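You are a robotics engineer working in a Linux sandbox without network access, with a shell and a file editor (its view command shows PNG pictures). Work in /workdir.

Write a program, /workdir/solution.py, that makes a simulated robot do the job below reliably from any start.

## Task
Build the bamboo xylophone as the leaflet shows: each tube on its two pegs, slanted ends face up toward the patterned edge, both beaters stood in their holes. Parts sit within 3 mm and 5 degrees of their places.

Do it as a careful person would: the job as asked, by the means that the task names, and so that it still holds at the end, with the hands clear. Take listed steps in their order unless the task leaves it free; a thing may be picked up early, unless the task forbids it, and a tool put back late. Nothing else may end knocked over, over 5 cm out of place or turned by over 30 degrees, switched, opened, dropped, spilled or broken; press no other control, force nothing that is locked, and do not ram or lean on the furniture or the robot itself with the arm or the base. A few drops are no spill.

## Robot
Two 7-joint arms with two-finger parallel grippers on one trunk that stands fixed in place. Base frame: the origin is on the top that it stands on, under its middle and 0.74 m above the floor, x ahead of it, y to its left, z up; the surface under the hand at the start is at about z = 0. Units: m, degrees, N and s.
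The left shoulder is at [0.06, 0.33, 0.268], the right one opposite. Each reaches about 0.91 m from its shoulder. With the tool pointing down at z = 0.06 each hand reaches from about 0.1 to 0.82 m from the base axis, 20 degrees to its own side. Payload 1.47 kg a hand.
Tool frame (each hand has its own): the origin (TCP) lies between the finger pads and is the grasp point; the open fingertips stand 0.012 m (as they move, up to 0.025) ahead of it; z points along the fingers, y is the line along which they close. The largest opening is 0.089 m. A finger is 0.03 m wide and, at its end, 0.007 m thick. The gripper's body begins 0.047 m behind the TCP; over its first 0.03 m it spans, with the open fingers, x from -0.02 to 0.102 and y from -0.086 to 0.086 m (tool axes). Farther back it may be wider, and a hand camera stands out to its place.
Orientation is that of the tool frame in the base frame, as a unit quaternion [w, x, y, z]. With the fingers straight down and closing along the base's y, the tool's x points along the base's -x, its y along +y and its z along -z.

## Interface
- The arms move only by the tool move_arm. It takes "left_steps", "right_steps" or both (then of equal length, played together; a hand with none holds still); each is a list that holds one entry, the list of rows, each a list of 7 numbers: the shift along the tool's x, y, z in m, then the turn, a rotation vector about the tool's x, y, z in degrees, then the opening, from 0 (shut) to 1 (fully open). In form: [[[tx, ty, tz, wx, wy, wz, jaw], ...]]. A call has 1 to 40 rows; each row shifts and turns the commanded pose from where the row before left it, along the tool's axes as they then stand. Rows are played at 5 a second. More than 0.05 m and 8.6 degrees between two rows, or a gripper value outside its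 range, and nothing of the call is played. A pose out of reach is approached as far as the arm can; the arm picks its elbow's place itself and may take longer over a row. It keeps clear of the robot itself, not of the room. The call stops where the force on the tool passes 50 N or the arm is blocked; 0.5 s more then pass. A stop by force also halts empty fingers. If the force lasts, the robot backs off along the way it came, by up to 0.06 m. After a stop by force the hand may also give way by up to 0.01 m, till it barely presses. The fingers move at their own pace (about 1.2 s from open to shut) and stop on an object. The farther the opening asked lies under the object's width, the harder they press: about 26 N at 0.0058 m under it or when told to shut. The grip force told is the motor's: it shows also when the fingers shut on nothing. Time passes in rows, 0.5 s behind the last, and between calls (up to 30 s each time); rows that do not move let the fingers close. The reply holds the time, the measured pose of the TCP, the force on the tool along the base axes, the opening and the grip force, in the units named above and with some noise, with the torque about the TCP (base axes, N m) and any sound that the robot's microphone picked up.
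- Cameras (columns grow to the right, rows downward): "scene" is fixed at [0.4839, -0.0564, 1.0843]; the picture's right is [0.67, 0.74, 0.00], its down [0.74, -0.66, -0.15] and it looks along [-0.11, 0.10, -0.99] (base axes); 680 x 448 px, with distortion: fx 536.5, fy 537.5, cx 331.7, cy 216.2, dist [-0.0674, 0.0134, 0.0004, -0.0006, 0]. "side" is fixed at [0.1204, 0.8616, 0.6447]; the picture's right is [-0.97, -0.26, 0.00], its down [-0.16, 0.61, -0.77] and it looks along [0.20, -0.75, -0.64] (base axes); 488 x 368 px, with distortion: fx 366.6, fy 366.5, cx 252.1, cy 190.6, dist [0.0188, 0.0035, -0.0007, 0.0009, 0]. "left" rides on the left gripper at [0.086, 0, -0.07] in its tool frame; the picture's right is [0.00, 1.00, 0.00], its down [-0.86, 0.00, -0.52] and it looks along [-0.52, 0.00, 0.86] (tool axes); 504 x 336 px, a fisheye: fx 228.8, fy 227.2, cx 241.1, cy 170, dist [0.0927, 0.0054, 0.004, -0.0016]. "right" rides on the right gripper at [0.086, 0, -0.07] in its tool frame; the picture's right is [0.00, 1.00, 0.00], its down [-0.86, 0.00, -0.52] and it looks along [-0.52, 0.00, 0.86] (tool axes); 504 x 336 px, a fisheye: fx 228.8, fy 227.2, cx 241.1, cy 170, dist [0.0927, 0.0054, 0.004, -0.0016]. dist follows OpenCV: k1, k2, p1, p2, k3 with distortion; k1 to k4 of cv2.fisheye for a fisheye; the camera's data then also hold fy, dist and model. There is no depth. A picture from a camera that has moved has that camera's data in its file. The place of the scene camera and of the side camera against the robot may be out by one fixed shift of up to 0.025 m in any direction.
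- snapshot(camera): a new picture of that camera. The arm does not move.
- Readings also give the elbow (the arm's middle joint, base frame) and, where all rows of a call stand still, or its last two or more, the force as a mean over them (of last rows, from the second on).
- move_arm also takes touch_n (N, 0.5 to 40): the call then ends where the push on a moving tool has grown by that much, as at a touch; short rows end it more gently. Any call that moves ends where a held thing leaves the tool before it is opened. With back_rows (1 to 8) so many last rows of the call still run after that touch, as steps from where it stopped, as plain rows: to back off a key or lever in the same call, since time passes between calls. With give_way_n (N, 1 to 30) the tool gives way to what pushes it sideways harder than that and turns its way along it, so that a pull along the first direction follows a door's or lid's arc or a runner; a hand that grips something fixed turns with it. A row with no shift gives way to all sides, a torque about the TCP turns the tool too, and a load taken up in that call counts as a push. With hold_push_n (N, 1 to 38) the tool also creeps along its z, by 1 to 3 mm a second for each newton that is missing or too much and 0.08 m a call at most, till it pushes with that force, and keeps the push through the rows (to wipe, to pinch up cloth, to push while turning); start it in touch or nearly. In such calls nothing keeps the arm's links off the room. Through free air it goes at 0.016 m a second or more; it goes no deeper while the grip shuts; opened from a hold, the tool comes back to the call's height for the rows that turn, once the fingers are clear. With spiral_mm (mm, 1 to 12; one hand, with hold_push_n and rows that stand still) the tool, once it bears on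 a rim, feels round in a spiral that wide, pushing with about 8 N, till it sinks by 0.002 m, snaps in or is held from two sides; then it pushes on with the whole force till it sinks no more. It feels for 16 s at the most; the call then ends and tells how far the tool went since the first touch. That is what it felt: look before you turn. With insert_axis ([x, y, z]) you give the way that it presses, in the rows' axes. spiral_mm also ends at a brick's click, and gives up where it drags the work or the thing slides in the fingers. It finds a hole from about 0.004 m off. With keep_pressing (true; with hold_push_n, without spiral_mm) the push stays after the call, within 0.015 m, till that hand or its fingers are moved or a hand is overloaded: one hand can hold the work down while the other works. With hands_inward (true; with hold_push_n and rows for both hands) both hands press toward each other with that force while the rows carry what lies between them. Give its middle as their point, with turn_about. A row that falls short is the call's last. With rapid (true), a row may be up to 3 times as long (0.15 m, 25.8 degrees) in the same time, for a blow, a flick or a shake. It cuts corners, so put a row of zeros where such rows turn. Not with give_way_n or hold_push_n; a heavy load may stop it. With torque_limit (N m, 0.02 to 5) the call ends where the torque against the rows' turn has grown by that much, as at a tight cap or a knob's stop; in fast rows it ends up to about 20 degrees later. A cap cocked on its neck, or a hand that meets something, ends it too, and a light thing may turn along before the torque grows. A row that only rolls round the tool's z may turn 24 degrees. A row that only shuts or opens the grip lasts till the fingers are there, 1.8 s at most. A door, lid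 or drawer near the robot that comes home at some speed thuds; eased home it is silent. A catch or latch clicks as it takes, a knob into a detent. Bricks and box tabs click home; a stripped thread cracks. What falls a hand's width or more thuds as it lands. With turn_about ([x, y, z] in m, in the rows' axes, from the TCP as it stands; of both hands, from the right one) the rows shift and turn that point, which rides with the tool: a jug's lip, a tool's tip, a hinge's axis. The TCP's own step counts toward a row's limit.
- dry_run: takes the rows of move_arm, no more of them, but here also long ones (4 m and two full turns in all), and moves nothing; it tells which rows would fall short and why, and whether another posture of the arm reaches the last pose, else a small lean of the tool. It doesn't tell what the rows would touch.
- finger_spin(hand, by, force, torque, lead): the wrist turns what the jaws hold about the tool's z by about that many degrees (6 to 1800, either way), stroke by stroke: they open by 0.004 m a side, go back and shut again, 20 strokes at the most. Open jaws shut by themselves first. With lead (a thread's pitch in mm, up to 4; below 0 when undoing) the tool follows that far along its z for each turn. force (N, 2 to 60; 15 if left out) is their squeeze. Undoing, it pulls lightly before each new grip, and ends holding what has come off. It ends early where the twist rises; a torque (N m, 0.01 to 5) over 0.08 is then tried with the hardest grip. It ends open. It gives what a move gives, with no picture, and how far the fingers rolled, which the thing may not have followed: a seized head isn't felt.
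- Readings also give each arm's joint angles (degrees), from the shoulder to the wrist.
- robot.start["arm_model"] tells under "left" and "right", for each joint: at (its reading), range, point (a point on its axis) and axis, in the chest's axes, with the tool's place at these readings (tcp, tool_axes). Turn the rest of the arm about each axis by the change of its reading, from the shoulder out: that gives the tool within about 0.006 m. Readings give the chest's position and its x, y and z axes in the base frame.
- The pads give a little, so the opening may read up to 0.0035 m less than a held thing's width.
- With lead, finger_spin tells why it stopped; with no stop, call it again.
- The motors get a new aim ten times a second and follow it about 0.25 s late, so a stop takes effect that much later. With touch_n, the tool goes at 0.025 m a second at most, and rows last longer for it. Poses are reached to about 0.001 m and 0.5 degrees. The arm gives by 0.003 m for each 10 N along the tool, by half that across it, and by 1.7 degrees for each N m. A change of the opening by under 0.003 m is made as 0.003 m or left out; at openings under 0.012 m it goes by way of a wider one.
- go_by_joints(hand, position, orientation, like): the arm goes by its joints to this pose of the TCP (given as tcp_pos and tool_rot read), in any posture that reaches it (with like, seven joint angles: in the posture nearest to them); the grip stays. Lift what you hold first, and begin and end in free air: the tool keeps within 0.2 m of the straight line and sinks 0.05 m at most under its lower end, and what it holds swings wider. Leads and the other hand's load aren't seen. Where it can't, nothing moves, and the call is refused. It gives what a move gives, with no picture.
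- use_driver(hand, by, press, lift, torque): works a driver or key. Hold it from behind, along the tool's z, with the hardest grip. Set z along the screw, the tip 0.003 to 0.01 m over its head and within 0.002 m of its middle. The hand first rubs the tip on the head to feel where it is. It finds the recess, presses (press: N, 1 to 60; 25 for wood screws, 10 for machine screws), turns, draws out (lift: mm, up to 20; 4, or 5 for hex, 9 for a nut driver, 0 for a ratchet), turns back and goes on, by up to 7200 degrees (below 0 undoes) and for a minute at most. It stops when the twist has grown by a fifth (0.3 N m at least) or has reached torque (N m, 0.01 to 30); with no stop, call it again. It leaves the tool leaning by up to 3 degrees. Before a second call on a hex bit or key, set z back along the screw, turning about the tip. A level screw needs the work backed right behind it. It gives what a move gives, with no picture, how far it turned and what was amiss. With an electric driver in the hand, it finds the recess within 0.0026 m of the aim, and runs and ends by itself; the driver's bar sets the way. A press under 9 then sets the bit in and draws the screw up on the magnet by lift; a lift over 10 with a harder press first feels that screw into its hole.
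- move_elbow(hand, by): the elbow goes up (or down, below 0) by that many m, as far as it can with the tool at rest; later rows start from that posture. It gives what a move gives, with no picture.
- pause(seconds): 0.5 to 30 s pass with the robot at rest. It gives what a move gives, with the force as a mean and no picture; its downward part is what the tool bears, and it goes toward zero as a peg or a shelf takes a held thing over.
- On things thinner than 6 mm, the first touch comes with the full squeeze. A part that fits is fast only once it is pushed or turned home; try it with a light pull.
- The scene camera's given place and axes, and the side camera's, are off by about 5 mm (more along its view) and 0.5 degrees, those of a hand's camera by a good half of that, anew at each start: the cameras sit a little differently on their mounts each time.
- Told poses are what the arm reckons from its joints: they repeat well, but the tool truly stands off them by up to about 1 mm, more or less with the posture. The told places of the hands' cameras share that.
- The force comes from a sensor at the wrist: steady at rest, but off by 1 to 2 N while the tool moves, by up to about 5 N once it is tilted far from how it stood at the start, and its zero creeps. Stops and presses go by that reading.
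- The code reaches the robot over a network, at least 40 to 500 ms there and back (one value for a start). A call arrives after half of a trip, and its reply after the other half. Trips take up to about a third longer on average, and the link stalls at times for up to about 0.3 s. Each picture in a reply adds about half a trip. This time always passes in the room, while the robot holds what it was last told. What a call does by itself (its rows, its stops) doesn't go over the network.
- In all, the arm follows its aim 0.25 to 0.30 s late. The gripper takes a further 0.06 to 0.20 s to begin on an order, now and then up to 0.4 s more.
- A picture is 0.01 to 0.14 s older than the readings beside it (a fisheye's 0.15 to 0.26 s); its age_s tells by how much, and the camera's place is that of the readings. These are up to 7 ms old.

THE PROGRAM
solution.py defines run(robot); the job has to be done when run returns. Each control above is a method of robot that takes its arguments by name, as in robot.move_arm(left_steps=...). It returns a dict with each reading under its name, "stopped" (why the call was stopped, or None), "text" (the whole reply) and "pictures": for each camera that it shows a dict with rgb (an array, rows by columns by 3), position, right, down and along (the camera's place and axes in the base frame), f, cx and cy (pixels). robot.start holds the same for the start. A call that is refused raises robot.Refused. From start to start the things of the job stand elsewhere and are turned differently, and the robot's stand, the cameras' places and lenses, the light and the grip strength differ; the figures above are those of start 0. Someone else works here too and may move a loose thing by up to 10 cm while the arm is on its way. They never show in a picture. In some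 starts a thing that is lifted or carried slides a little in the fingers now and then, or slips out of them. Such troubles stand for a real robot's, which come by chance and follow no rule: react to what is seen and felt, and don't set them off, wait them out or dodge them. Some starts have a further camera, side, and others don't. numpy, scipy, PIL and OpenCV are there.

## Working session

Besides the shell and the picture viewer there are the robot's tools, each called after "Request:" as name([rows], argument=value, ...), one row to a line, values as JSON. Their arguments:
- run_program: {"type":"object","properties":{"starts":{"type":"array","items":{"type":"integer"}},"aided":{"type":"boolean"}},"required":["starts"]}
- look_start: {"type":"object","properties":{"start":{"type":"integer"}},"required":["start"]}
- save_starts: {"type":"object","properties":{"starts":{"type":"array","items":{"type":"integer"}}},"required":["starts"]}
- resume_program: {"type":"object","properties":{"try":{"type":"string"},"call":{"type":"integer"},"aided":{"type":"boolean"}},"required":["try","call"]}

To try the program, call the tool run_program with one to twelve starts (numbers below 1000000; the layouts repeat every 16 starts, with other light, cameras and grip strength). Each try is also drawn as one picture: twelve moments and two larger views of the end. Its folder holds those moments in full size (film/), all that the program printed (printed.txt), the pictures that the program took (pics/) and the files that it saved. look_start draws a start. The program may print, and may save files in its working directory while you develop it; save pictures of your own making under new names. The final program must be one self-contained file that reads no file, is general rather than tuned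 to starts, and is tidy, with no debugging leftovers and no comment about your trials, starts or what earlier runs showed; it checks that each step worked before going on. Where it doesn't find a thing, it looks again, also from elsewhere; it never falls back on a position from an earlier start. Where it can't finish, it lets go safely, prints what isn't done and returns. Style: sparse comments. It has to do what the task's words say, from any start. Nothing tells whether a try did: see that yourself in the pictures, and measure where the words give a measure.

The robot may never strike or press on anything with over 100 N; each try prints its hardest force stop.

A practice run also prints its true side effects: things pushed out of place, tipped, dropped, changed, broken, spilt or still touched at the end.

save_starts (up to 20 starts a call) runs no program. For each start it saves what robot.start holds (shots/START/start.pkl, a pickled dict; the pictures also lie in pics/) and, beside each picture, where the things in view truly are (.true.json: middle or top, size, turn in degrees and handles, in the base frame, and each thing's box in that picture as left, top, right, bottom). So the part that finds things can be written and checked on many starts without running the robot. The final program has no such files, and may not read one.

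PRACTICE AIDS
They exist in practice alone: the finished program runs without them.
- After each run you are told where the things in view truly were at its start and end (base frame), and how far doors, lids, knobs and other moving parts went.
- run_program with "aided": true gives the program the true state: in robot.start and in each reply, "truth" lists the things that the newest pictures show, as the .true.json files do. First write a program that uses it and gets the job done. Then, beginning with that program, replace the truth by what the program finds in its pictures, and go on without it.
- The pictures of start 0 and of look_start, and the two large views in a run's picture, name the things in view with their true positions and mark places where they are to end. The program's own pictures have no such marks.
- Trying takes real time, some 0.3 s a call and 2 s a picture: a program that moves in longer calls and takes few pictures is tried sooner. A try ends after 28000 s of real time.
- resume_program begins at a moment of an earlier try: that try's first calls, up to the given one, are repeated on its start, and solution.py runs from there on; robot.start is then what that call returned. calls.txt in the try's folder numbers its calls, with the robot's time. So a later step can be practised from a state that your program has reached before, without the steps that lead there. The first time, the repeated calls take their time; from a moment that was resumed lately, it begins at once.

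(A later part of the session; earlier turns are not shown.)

```bash
cd /workdir && cat p3_motion.py
```

```text
# ---------------------------------------------------------------- moving

UPPER_ARM, FOREARM, HAND = np.array([[0.0525, 0, 0.293], [-0.0775, 0, 0.3426], [-0.076, 0, 0.2468]])
JOINT_LOW = np.array([-175, -116, -175, 35, -175, -95, -175])
JOINT_HIGH = np.array([175, 118, 175, 181, 175, 178, 175])
WIDEST = 0.089
TRAVEL_HEIGHT = 0.37
BODY_BOXES = np.array([[[-0.035, -0.055, -0.16], [0.035, 0.055, -0.047]], [[-0.057, -0.02, -0.125], [-0.03, 0.02, -0.082]],
                       [[0.076, -0.018, -0.1], [0.114, 0.018, -0.063]], [[0.035, -0.016, -0.128], [0.085, 0.016, -0.08]]])


class Setback(Exception):
    """A step did not go as planned."""


class Surprise(Exception):
    """A part lies another way than the plan took it to."""


def about_z(angle):
    c, s, o = np.cos(angle), np.sin(angle), 0 * angle
    return np.stack([c, -s, o, s, c, o, o, o, o + 1], -1).reshape(np.shape(angle) + (3, 3))


def about_y(angle):
    c, s, o = np.cos(angle), np.sin(angle), 0 * angle
    return np.stack([c, o, s, o, o + 1, o, -s, o, c], -1).reshape(np.shape(angle) + (3, 3))


def line_of_poses(a, b, step, angle):
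    vector = rotvec(inv(a) @ b)
    count = int(max(norm(b[:3, 3] - a[:3, 3]) / step, norm(vector) / angle)) + 1
    return [shift(t * (b - a)[:3, 3]) @ a @ turn(t * vector) for t in np.arange(1, count + 1) / count]


class Room:
    """Everything to keep clear of, as balls (rows of x, y, z and radius)."""

    def __init__(self, balls):
        self.balls, self.tree, self.wide = balls, cKDTree(balls[:, :3]), balls[balls[:, 3] > 0.03]

    def clearance(self, tool, opening, load=None):
        """The least gap to the hand and to the balls that it holds (given in the tool frame)."""
        boxes = np.vstack([finger_boxes(opening), BODY_BOXES])
        balls = self.balls[self.tree.query_ball_point(apply(tool, [0.02, 0, -0.07]), 0.24)]
        local = ((balls[:, :3] - tool[:3, 3]) @ tool[:3, :3])[:, None]
        gaps = norm(np.maximum(np.maximum(boxes[:, 0] - local, local - boxes[:, 1]), 0), axis=-1) - balls[:, 3:]
        lowest = tool[2, 3] + (boxes * tool[2, :3]).min(1).sum(1).min()
        least = min(gaps.min(initial=0.1), lowest)
        if load is not None:
            load = np.c_[apply(tool, load[:, :3]), load[:, 3]]
            least = min(least, self.gaps(load).min(), (load[:, 2] - load[:, 3]).min())
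        return least

    def gaps(self, balls):
        distance, near = self.tree.query(balls[:, :3], 6)
        wide = norm(balls[:, None, :3] - self.wide[:, :3], axis=-1) - self.wide[:, 3]
        return np.c_[distance - self.balls[near, 3], wide].min(1) - balls[:, 3]

    def spares(self, tool, elbow, wrist):
        """Whether the arm's links keep off the room (the robot keeps off itself)."""
        balls = self.balls[(self.balls[:, 2] > 0.05) & (self.balls[:, 3] < 0.03)]
        flange, top = apply(tool, [[0, 0, -0.17], [0, 0, -0.26]])
        for a, b, radius in ((flange, top, 0.047), (top, wrist, 0.055), (wrist, elbow, 0.07)):
            along = np.clip(dot(balls[:, :3] - a, b - a) / dot(b - a, b - a), 0, 1)[:, None]
            if (norm(a + along * (b - a) - balls[:, :3], axis=1) < radius + balls[:, 3]).any() or b[2] < radius + 0.01:
                return False
        return True


class Arm:
    def __init__(self, robot, name):
        self.robot, self.name = robot, name
        self.side = 1 if name == 'left' else -1
        self.shoulder = np.array([0.06, 0.33 * self.side, 0.268])
        self.signs = np.array([-self.side, 1] * 3 + [-self.side])
        self.read(robot.start)
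        self.aim, self.jaw, self.parked = self.pose, WIDEST, False
        picture = robot.start['pictures'][name]
        self.mount = inv(self.pose) @ frame(picture['position'], picture['right'], np.array(picture['along']))

    def read(self, reply):
        w, x, y, z = reply[self.name + '_tool_rot']
        self.pose = shift(reply[self.name + '_tcp_pos'])
        self.pose[:3, :3] = Rotation.from_quat([x, y, z, w]).as_matrix()
        self.joints = np.array(reply[self.name + '_joint angles'])
        self.opening = reply[self.name + '_gripper_width']
        self.force = np.array(reply[self.name + '_wrist_force'])
        self.reply = reply  #D
        return reply.get('stopped')

    def chain(self, joints):
        """The tool's pose, and each joint's axis and place."""
        angles = np.radians(joints) * self.signs
        turns = about_z(angles), about_y(angles)
        rotation, point, axes, points = np.eye(3), self.shoulder, [], []
        for k, link in enumerate((0 * Z, 0 * Z, UPPER_ARM, FOREARM, 0 * Z, HAND, 0 * Z)):
            axes.append(rotation[:, 2 - k % 2] * self.signs[k])
            points.append(point)
            rotation = rotation @ turns[k % 2][k]
            point = point + rotation @ link
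        pose = shift(point)
        pose[:3, :3] = rotation * (-1, -1, 1)
        return pose, np.array(axes), np.array(points)

    def postures(self, pose):
        """Joint angles that reach a pose, the most natural first."""
        q7 = np.radians(np.tile(np.arange(-174, 175, 1.0), 2))
        hand = pose[:3, :3] @ about_z(-q7 - np.pi)
        wrist = pose[:3, 3] - hand @ HAND - self.shoulder
        upper, fore = norm(UPPER_ARM), norm(FOREARM)
        with np.errstate(invalid='ignore'):
            q4 = np.arccos((dot(wrist, wrist) - upper ** 2 - fore ** 2) / (2 * upper * fore))
            q4 += np.arctan2(UPPER_ARM[0], UPPER_ARM[2]) - np.arctan2(FOREARM[0], FOREARM[2])
            a, b = about_y(-q4) @ UPPER_ARM + FOREARM, np.einsum('nji,nj->ni', hand, wrist)
            q5 = np.arcsin(-b[:, 1] / a[:, 0])
        q5[len(q5) // 2:] = np.pi - q5[len(q5) // 2:]
        q6 = np.arctan2(a[:, 0] * np.cos(q5), a[:, 2]) - np.arctan2(b[:, 0], b[:, 2])
        r = hand @ about_y(-q6) @ about_z(-q5) @ about_y(-q4)
        q = np.c_[np.arctan2(r[:, 1, 2], r[:, 0, 2]), np.arccos(np.clip(r[:, 2, 2], -1, 1)),
                  np.arctan2(r[:, 2, 1], -r[:, 2, 0]), q4, q5, q6, q7]
        q = wrap(np.degrees(np.vstack([q, q * (1, -1, 1, 1, 1, 1, 1) + np.pi * np.array([1, 0, 1, 0, 0, 0, 0])])) * self.signs)
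        q = q[(np.minimum(q - JOINT_LOW, JOINT_HIGH - q) > 2).all(1) & (abs(q[:, [2, 4]]) < 90).all(1)]
        return q[np.argsort(self.strain(q))]

    @staticmethod
    def strain(joints):
        margin = np.minimum(joints - JOINT_LOW, JOINT_HIGH - joints)
        return (np.maximum(20 - margin, 0) ** 2).sum(-1) / 100 + (joints[..., 2] / 60) ** 2 + (joints[..., 4] / 60) ** 2

    def crowding(self, pose):
        """A cost for coming close to the other arm's shoulder."""
        return 60 * max(0.2 - norm((apply(pose, -0.12 * Z) - self.shoulder * (1, -1, 1))[:2]), 0)

    def follow(self, joints, poses, room):
        """The joint angles after the tool has passed through these poses, or None if the arm can't do that."""
        last = self.chain(joints)[0]
        for waypoint in poses:
            for pose in line_of_poses(last, waypoint, 0.04, 12):
                for attempt in range(6):
                    tool, axes, points = self.chain(joints)
                    error = np.r_[(pose - tool)[:3, 3], np.radians(rotvec(pose @ inv(tool)))]
                    if norm(error) < 0.003:
                        break
                    joints = joints + np.degrees(np.linalg.pinv(np.c_[np.cross(axes, tool[:3, 3] - points), axes].T) @ error)
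                if attempt == 5 or (np.minimum(joints - JOINT_LOW, JOINT_HIGH - joints) < 2).any():
                    return None
                if not room.spares(tool, points[3], points[4]):
                    return None
            last = waypoint
        return joints

    def rows(self, poses, step, angle):
        rows, last = [], self.aim
        for waypoint in poses:
            for pose in line_of_poses(last, waypoint, step, angle):
                change = inv(last) @ pose
                rows.append([float(v) for v in (*change[:3, 3], *rotvec(change), self.jaw / WIDEST)])
                last = pose
        return rows

    def can_follow(self, poses):
        try:
            text = self.robot.dry_run(**{self.name + '_steps': [self.rows(poses, 1, 90)]})['text']
        except self.robot.Refused as refusal:
            text = str(refusal)
        if 'every row is in reach' not in text: print('   dry run:', text[:400])  #D
        return 'every row is in reach' in text

    def play(self, rows, **options):
        self.parked = False
        return self.read(self.robot.move_arm(**{self.name + '_steps': [rows]}, **options))

    def move(self, poses, step=0.035, **options):
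        """Goes through the poses in straight lines; returns why it stopped short, if it did."""
        rows, stopped = self.rows(poses, step, 7), None
        for first in range(0, len(rows), 40):
            stopped = stopped or self.play(rows[first:first + 40], **options)
        distance, angle = gap(self.pose, poses[-1])
        MOVES.append((self.name, self.aim, poses[-1], self.pose, stopped, options))  #D
        if (distance > 0.002 or angle > 1) and not options.get('touch_n') == 3: print('   off', show(inv(poses[-1]) @ self.pose), stopped and stopped[:200])  #D
        if not stopped and (distance > 0.012 or angle > 5):
            stopped = 'it fell short'
        self.aim = self.pose if stopped or distance > 0.002 or angle > 1.2 else poses[-1]
        return stopped

    def go(self, poses, **options):
        stopped = self.move(poses, **options)
        if stopped:
            raise Setback(f'the {self.name} arm stopped: {stopped}')

    def jump(self, pose, joints=None, halve=True):
        """Goes by the joints, which is safe only at the travel height."""
        joints = next(iter(self.postures(pose)), None) if joints is None else joints
        if joints is None:
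            return False
        x, y, z, w = Rotation.from_matrix(pose[:3, :3]).as_quat().tolist()
        try:
            reply = self.robot.go_by_joints(hand=self.name, position=pose[:3, 3].tolist(), orientation=[w, x, y, z], like=joints.tolist())
        except self.robot.Refused as refusal:
            print('   refused', show(pose), joints, refusal)  #D
            middle = (self.joints + joints) / 2
            halfway = self.chain(middle)[0]
            halfway[2, 3] = max(halfway[2, 3], TRAVEL_HEIGHT)
            return halve and self.jump(halfway, middle, False) and self.jump(pose, joints, False)
        stopped = self.read(reply)
        self.aim, self.parked = self.pose if stopped or gap(pose, self.pose)[0] > 0.003 else pose, False
        return not stopped

    def grip(self, opening):
        if opening != self.jaw:
            self.jaw = opening
            self.play(self.rows([self.aim], 1, 1))

    def look(self):
        self.read(self.robot.pause(seconds=0.5))
        picture = self.robot.snapshot(camera=self.name)['pictures'][self.name]
        record(self, picture)  #D
        return View(picture, self.pose, self.opening, self.mount)


def find_routes(arm, joints, room, start, end, opening, load=None):
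    """Yields ways from one tool pose to another, low and short ones first, each with the joint angles at its end."""
    least = np.clip(min(room.clearance(pose, opening, load) for pose in (start, end)) - 0.001, -0.002, 0.001)
    a, b = start[:3, 3], end[:3, 3]
    levels = np.unique(np.r_[a[2], b[2], np.arange(min(a[2], b[2]) + 0.025, 0.42, 0.025)])
    swing = wrap(heading(end) - heading(start))
    aside = unit(np.cross(b - a, Z))
    high_ways = []
    for detour, yaw in product((0, 0.07, -0.07, 0.15, -0.15), (swing, swing - 360 * np.sign(swing))):
        lean = rotvec(inv(turn(Z * yaw) @ start) @ end)
        count = int(max((norm(b - a) + 2 * abs(detour)) / 0.025, abs(yaw) / 10, norm(lean) / 8)) + 1
        track = [shift((a + t * (b - a) + np.sin(np.pi * t) * detour * aside) * (1, 1, 0)) @ turn(Z * yaw * t) @ shift(-a) @ start @ turn(t * lean)
                 for t in np.linspace(0, 1, count + 1)]
        if arm.follow(joints, [shift((a[2] + k / count * (b - a)[2]) * Z) @ pose for k, pose in enumerate(track)], NO_ROOM) is None:
            continue
        margins = np.minimum(least + 0.006 * np.minimum(np.arange(count + 1), np.arange(count, -1, -1)), 0.014)
        free = np.array([[room.clearance(shift(z * Z) @ pose, opening, load) for z in levels] for pose in track]) >= margins[:, None]
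        poses = [shift(levels[level] * Z) @ track[k] for k, level in lowest_way(free, levels, *np.searchsorted(levels, (a[2], b[2])))]
        last = arm.follow(joints, poses, room) if poses else None
        if last is not None:
            top = max(pose[2, 3] for pose in poses)
            if top < max(a[2], b[2]) + 0.12:
                yield poses, last
            else:
                high_ways.append((top, poses, last))
    for _, poses, last in sorted(high_ways, key=lambda way: way[0]):
        yield poses, last


def lowest_way(free, levels, first, last):
    """The lowest way through a table of free places (along the track by height), as pairs of indices."""
    ways = {first: (0, [])}
    for k, column in enumerate(free):
        runs = np.cumsum(~column)
        reached = {}
        for level in np.flatnonzero(column):
            options = [(cost + 3 * abs(levels[level] - levels[old]) + levels[level], way + [(k, old)] + [(k, level)] * int(old != level))
                       for old, (cost, way) in ways.items() if column[old] and runs[old] == runs[level]]
            if options:
                reached[level] = min(options)
        ways = reached
    return ways[last][1] if last in ways else []


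NO_ROOM = Room(np.zeros((0, 4)))
```

```bash
cd /workdir && sed -n 1,380p p4_job.py
```

```text
# ---------------------------------------------------------------- the job

ON_TABLE = (4, 4, 0.5, 0.12, 0.12, 2)
PROBES = 0.0013 * np.array([(0, 0), (0, 0), (1, 0), (-1, 0), (0, 1), (0, -1), (2, 0), (-2, 0), (1, 1), (-1, -1), (1, -1), (-1, 1)])
# The robot's own columns, and the far side of the table where other kits lie.
KEEP_OUT = np.vstack([np.c_[grid([0.06], [-0.33, 0.33], np.arange(0, 0.2, 0.02)), [0.065, *[0.053] * 9] * 2],
                      np.c_[grid([0.06], [-0.33, 0.33], [0.22, 0.26, 0.3]), [0.08] * 6],
                      np.c_[grid([0], [0], np.arange(0, 0.3, 0.03)), [0.055] * 10],
                      np.c_[grid([0.69, 0.74], np.linspace(-0.6, 0.6, 25), [0.02, 0.07, 0.12]), [0.029] * 150]])


def flat(pose):
    return shift(pose[:3, 3] * (1, 1, 0)) @ turn(Z * heading(pose))


def along(origin, axis):
    """A frame with x along an axis and y level."""
    return frame(origin, axis, Z - axis[2] * axis)


def on(base, place):
    return place if base is None else None if base.pose is None else base.pose @ place


def lean(tool):
    """How far the line along which the fingers close is off level."""
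    return np.degrees(np.arcsin(tool[2, 1]))


def backed_off(tool, distance):
    """The tool moved upward within the plane of its fingers or, if it leans far, straight back."""
    return shift(distance * (-tool[:3, 2] if tilt(tool) < 147 else unit(Z - tool[2, 1] * tool[:3, 1]))) @ tool


class Grasp:
    """A tool pose in a part's stance. The fingertips' lower corner reaches `depth` under the frame `at`."""

    def __init__(self, at, yaw, pitch, depth, width, awkward, slack=0.012, seats=True):
        tips = downward((0.015 * np.sin(np.radians(abs(pitch))) - depth) * Z, yaw, pitch)
        self.pose, self.pivot = at @ tips @ shift(-fingertip(width) * Z), at @ turn(Z * yaw)
        self.width, self.opening, self.release = width, width + slack, width + 0.005
        self.awkward, self.seats = awkward + (0.012 - slack) * 300, seats


class Part:
    """A thing of the job. Its place is kept relative to the base that it sits on, if there is one."""
    telling, spin, least = 0, 1.5, 0.45

    def __init__(self, name, shape, seats=()):
        self.name, self.shape, self.seats = name, shape, seats
        self.place = self.base = None
        self.last_seen = 0.3 * X

    @property
    def pose(self):
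        return on(self.base, self.place)

    def lose(self, why):
        self.put(None)
        raise Setback(f'the {self.name} {why}')

    def put(self, place, base=None):
        self.place, self.base = place, base
        if place is not None:
            self.last_seen = apply(self.pose, self.shape.centre)

    def correct(self, pose):
        self.put(pose if self.base is None else inv(self.base.pose) @ pose, self.base)

    def balls(self, pose=None):
        return np.c_[apply(self.pose if pose is None else pose, self.shape.balls[:, :3]), self.shape.balls[:, 3]]

    def stance(self):
        """The frame that the grasps refer to."""
        return self.pose @ shift(self.shape.centre)

    def laid_flat(self):
        attitude = inv(self.stance()) @ self.pose
        balls = self.balls(attitude)
        return shift((balls[:, 3] - balls[:, 2]).max() * Z) @ attitude

    def showing(self):
        return self.shape

    def play_at_rest(self):
        """A frame on the part, how far it may be off in that frame's axes, and steps to try."""
        return inv(self.pose) @ self.stance(), (4, 4, 0.6, self.spin, 0.4, 3), []

    def play_in_hand(self, pivot, view):
        slides = [(x, 0, z, 0, pitch, 0) for x, z, pitch in product((0.004, -0.004), (0, -0.005), (4, -4, 11, -11))]
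        return pivot, (1.5, 0.7, 1.5, self.spin, 2, 1), slides

    def shows_in_hand(self, found):
        return found[0] > 0.2


class Tube(Part):
    depth, spin = PEG_TIP[0] - CUSHION[0], 8

    def stance(self):
        return along(self.pose[:3, 3], self.pose[:3, 0])

    def roll(self):
        return rotvec(inv(self.stance()) @ self.pose)[0]

    def grasps(self):
        for yaw, pitch, roll, x, slack in product((0, 180), (0, 15, -15, 30, -30), (0, 8, -8, 16, -16), (0, 0.035, -0.035), (0.012, 0.006)):
            yield Grasp(shift(x * X) @ turn(X * roll), yaw, pitch, min(0.006, 0.008 - 0.00035 * abs(roll)), 2 * TUBE_RADIUS,
                        abs(pitch) / 10 + abs(roll) / 8 + abs(x) * 50, slack, not x and abs(roll - self.roll()) < 7)


class Post(Part):
    """A part that stands in holes. If it has fallen over, it is taken by an upright member, with the hand leaning."""

    def stance(self):
        return super().stance() if tilt(self.pose) < 30 else along(apply(self.pose, self.neck), self.pose[:3, 2])

    def grasps(self):
        if tilt(self.pose) < 30:
            yield from self.upright_grasps()
            return
        for slack in (0.012, 0.006):
            for pitch in (45, 35, 55):
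                corner = shift(-0.015 * np.cos(np.radians(pitch)) * X)
                yield Grasp(corner, 0, -pitch, self.bite, self.width, abs(pitch - 45) / 10, slack)
            for yaw, pitch in product((0, 180), (0, 10, -10)):
                yield Grasp(np.eye(4), yaw, pitch, self.bite, self.width, abs(pitch) / 10, slack, seats=False)


class Trestle(Post):
    depth, neck, width, bite = BOARD_TOP - TRESTLE_FOOT, np.array([0.07, 0, 0.05]), 0.0126, 0.0045

    def upright_grasps(self):
        for yaw, pitch in product((0, 180), (0, 15, -15, 30, -30)):
            yield Grasp(np.eye(4), yaw, pitch, 0.01, 0.0116, abs(pitch) / 10 + (yaw == 180))


class Beater(Post):
    depth, neck, width, bite = BOARD_TOP - BEATER_FOOT, BEATER_HEAD * Z, 0.016, 0.0063
    telling, head = 1, head_shape()

    def upright_grasps(self):
        for yaw, pitch in product(range(0, 360, 45), (0, 15, -15, 30, -30)):
            yield Grasp(np.eye(4), yaw, pitch, 0.007, self.width, abs(pitch) / 10)

    def foot_height(self):
        return apply(self.pose, BEATER_FOOT * Z)[2]

    def in_hole(self):
        return tilt(self.pose) < 30 and self.foot_height() < BOARD_TOP - self.depth / 2

    def showing(self):
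        return self.head if self.in_hole() else self.shape

    def play_at_rest(self):
        if not self.in_hole():
            return super().play_at_rest()
        return shift(0.0125 * Z), (0.1, 0.1, 0.01, 4, 4, 0.01), grid([0], [0], [0], [-5, 0, 5], [-5, 0, 5], [0])

    def play_in_hand(self, pivot, view):
        """One picture doesn't tell how far off so small a thing is, so that distance is kept."""
        head = centres(self.shape, self.pose)
        slides = grid([-0.004, 0, 0.004], [0], [0], [0], [-11, -5, 0, 5, 11], [0])
        return inv(self.pose) @ frame(head, view.tool[:3, 0], head - view.eye), (2, 0.7, 0.01, 1, 2, 1), slides

    def shows_in_hand(self, found):
        return found[1 if self.in_hole() else 2] > 0.3

    def feel(self, eye):
        """Corrects the distance from the camera by the height at which the foot has met the board or the hole's floor."""
        height, sight = self.foot_height(), unit(centres(self.shape, self.pose) - eye)
        level = BEATER_FOOT if self.in_hole() else np.clip(height, BOARD_TOP - 0.003, BOARD_TOP)
        print('   felt', height * 1000, level * 1000)  #D
        self.put(shift(sight * np.clip(level - height, -0.007, 0.007) * sight[2] / max(sight[2] ** 2, 0.25)) @ self.pose)


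class Hold:
    """A part in a hand: its pose in the tool frame, and where it came from."""

    def __init__(self, part, arm, grasp):
        self.part, self.arm, self.grasp = part, arm, grasp
        self.origin = part.place, part.base
        self.pivot = inv(part.pose) @ part.stance() @ grasp.pivot
        self.pose = inv(arm.pose) @ part.pose
        self.pose[1, 3] -= (inv(arm.pose) @ part.stance() @ grasp.pose)[1, 3]

    def take(self, pose):
        self.pose = inv(self.arm.pose) @ pose
        self.part.put(pose)

    def tool_at(self, pose):
        return pose @ inv(self.pose)


class Job:
    def __init__(self, robot):
        self.arms, self.refusal = [Arm(robot, 'right'), Arm(robot, 'left')], robot.Refused
        self.board, self.stand = Part('board', board_shape()), Part('stand', stand_shape())
        self.stand.least = 0.33
        rails = [frame(np.r_[np.mean(holes, 0), 0], np.r_[np.subtract(*holes[::-1]), 0], Z) for holes in LEG_HOLES]
        holes = [shift([x, y, 0]) @ turn(Z * yaw) for x, y in BEATER_HOLES for yaw in range(0, 360, 45)]
        pegs = [frame(apply(rails[0], [x, 0, z + TUBE_RADIUS]) * (1, 0, 1), -Y, Z) for x, z in zip(PEG_X, CUSHION)]
        self.trestles = [Trestle(f'trestle {k + 1}', trestle_shape(), rails) for k in range(2)]
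        self.tubes = [Tube(f'{NAMES[k]} tube', tube_shape(k), [pegs[k]]) for k in range(8)]
        self.beaters = [Beater(f'beater {k + 1}', beater_shape(), holes) for k in range(2)]
        self.parts = self.trestles + self.tubes + self.beaters
        self.fixed, self.hold, self.surveys, self.calibrated, self.failed = KEEP_OUT, None, 0, False, []

    def room(self, without=None):
        things = [self.board, self.stand] + self.parts
        return Room(np.vstack([self.fixed] + [p.balls() for p in things if p.pose is not None and p is not without]))

    def rods(self, *without):
        return np.vstack([NO_RODS] + [placed_rods(p.shape, p.pose) for p in self.parts if p.pose is not None and p not in without])

    def members(self, base):
        return [p for p in self.parts if p.base is base]

    def to_do(self):
        return [p for p in self.parts if p.base is not self.board]

    # ---- getting about

    def rise(self, arm):
        if arm.pose[2, 3] > TRAVEL_HEIGHT - 0.005:
            return
        room = self.room()
        for entry in self.entries(arm, arm.aim):
            way = self.way_down(entry, arm.aim, room, arm.jaw, strict=False)
            if way and arm.follow(arm.joints, way[::-1], room) is not None and arm.can_follow(way[::-1]):
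                arm.move(way[::-1])
                break
        if arm.pose[2, 3] < TRAVEL_HEIGHT - 0.005:
            print('   no planned way up')  #D
            arm.move([shift((TRAVEL_HEIGHT - arm.aim[2, 3]) * Z) @ arm.aim])

    def take_turn(self, arm):
        """Parks the other arm and lifts this one to the travel height."""
        for other in self.arms:
            self.rise(other)
            if other is not arm and not other.parked:
                other.parked = other.jump(downward((0, 0.8 * other.side, 0.45), 180 + 97 * other.side))

    @staticmethod
    def entries(arm, pose):
        """Poses at the travel height from which to go down to this one."""
        out = (pose[:3, 3] - arm.shoulder) * (1, 1, 0)
        for inward, sideways in ((0, 0), (0.06, 0), (0.03, 0.07), (0.03, -0.07), (0.14, 0), (-0.06, 0)):
            place = (np.clip(norm(out), 0.22, 0.56) - inward) * unit(out) + sideways * np.cross(Z, unit(out))
            yield shift(place - out + (TRAVEL_HEIGHT - pose[2, 3]) * Z) @ pose

    @staticmethod
    def way_down(entry, pose, room, opening, strict=True):
        least = min(0.008, room.clearance(pose, opening) - 0.001)
        for above in (0.06, 0.15, 0) if least > 0.002 or not strict else ():
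            way = [entry, backed_off(pose, min(above, entry[2, 3] - pose[2, 3])), pose]
            poses = line_of_poses(*way[:2], 0.02, 10) + line_of_poses(*way[1:], 0.02, 10)
            if all(room.clearance(p, opening) >= least for p in poses):
                return way

    def ways_to(self, arm, pose, opening):
        """Yields ways down to a pose, with the joint angles at their top and at their end."""
        room = self.room()
        for entry in self.entries(arm, pose):
            way = self.way_down(entry, pose, room, opening)
            for joints in arm.postures(entry)[:16:15] if way else []:
                last = arm.follow(joints, way, room)
                if last is not None:
                    yield way, joints, last

    def visit(self, arm, pose):
        """Takes the empty hand to a pose and returns the views from the travel height and from there."""
        self.take_turn(arm)
        for way, joints, _ in islice(self.ways_to(arm, pose, arm.jaw), 4):
            if arm.jump(way[0], joints) and arm.can_follow(way):
                high = arm.look()
                arm.move(way)
                return [high, arm.look()]
        return []

    def look_closely(self, arm, point):
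        """Looks at a place from two opposite sides, each time from high up and from near by."""
        arm.grip(WIDEST)
        room, out, options = self.room(), (point - arm.shoulder) * (1, 1, 0), []
        middle = point - unit(out) * (norm(out) - np.clip(norm(out), 0.27, 0.55))
        for height, yaw in product((0.14, 0.18, 0.22), range(0, 180, 30)):
            pair = [downward(middle + height * Z, yaw + side) for side in (0, 180)]
            options.append((height - min(min(room.clearance(p, WIDEST) for p in pair), 0.05) * 2, pair))
        for _, pair in sorted(options, key=lambda option: option[0]):
            if all(next(self.ways_to(arm, pose, WIDEST), None) for pose in pair):
                break
        return [self.visit(arm, pose) for pose in pair]

    def survey(self):
        """Looks over the whole table, each time from somewhat other places."""
        views, offset = {}, [(0, 0, 0), (0.03, 0.1, 0), (-0.05, -0.06, 0)][self.surveys % 3]
        self.surveys += 1
        for arm in self.arms:
            self.take_turn(arm)
            arm.grip(WIDEST)
            tool = downward(0 * Z, 90 * arm.side, -31)
            views[arm] = []
            for eye in np.array([(0.26, -0.1, 0.48), (0.46, 0.12, 0.48), (0.44, 0.42, 0.48), (0.26, 0.66, 0.48)]) + offset:
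                if arm.jump(shift(eye * (1, arm.side, 1) - apply(tool, [0.086, 0, -0.07])) @ tool):
                    views[arm].append(arm.look())
        return views

    # ---- finding things

    def check_base(self, base, views, whole=True):
        """Corrects the pose of the board or the stand; tells whether it still shows there."""
        members = self.members(base) if whole else []
        pose, found = fit(base.shape, flat(base.pose), views, ON_TABLE, self.rods(*members), [(p.shape, p.place) for p in members],
                          reaches=(6, 4, 2, 2))
        print('   base', base.name, show(inv(base.pose) @ pose), found)  #D
        if found[0] > base.least:
            base.put(pose)
        return found[0] > base.least

    def find_base(self, base, views, strictness=1):
        if base.place is not None and self.check_base(base, views):
            return True
        members = [(p.shape, p.place) for p in self.members(base)]
        for score, pose in search_level(combined(base.shape, members), views, BOARD_TOP, 0.015):
            fits = [fit(base.shape, pose @ turn(Z * yaw), views, (8, 8, 1, 0.2, 0.2, 4), members=members) for yaw in (0, 180)]
            pose, found = max(fits, key=lambda item: item[1].sum())
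            print('   found', base.name, round(score, 2), show(pose), found, fits[0][1], fits[1][1])  #D
            if score > 0.3 and found[0] > strictness * base.least:
                base.put(flat(pose))
                return True
        return False

    def check_part(self, part, views, twisted=False):
        """Corrects the pose of a part that is at rest; tells whether it still shows there."""
        (pivot, spreads, steps), seated = part.play_at_rest(), part.base is self.board
        starts = [part.pose] + [nudged(part.pose, pivot, step) for step in steps]
        if twisted:
            starts += list(part.stance() @ twists(part.shape, range(0, 360, 45)))
        pose, found = track(part.showing(), starts, views, spreads, self.rods(part), pivot)
        moved = norm(centres(part.shape, pose - part.pose))
        print('   check', part.name, show(inv(part.pose @ pivot) @ pose @ pivot), found, centres(part.shape, pose - part.pose) * 1000)  #D
        if found[part.telling] < 0.45 or moved > (0.005 if seated and part not in self.beaters else 0.025):
            return False
        if not seated:
            part.correct(pose)
        elif part in self.beaters and moved > 0.0045:
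            print(f'the {part.name} leans')
            part.put(pose)
        return True

    def find_tube(self, tube, views):
        for score, pose in search_level(tube.shape, views, TUBE_RADIUS, 0.004)[:1]:
            fits = [fit(tube.shape, pose @ turn(Z * yaw), views, (4, 4, 0.5, 10, 0.3, 3)) for yaw in (0, 180)]
            pose, found = max(fits, key=lambda item: item[1][2])
            print('   found', tube.name, round(score, 2), show(pose), found)  #D
            if score > 0.6 and found[0] > 0.45:
                tube.put(pose)

    def locate(self, part, views):
        """Finds a part wherever and however it lies, which may be in its seat."""
        part.put(None)
        shape, others = part.shape, self.rods()
        for score, pose in search_fallen(shape, views, others, part.last_seen, 0.15):
            print('   candidate', part.name, round(score, 2), show(pose))  #D
            middle = apply(pose, shape.centre)
            if score < 0.3:
                break
            arm = min(self.arms, key=lambda arm: abs(norm((middle - arm.shoulder)[:2]) - 0.38))
            close = sum(self.look_closely(arm, middle), []) or views
            for score, pose in search_fallen(shape, close, others, middle, 0.02, 20000)[:1]:
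                pose, found = track(shape, pose @ twists(shape, range(0, 360, 30)), close, (3, 3, 3, 8, 8, 8), others)
                print('   located', part.name, round(score, 2), show(pose), 'tilt %.0f' % tilt(pose), found)  #D
                if found[part.telling] > 0.65 and part in self.beaters and self.stands_in_hole(part, pose, close):
                    return
                if score > 0.4 and found[part.telling] > 0.65 and found[:2].min() > 0.25:
                    part.put(pose)
                    for seat in self.free_seats(part):
                        seen, meant = (apply(p, np.vstack([shape.centre, shape.feet])) for p in (pose, self.board.pose @ seat))
                        if norm(seen - meant, axis=1).max() < 0.006:
                            part.put(seat, self.board)
```

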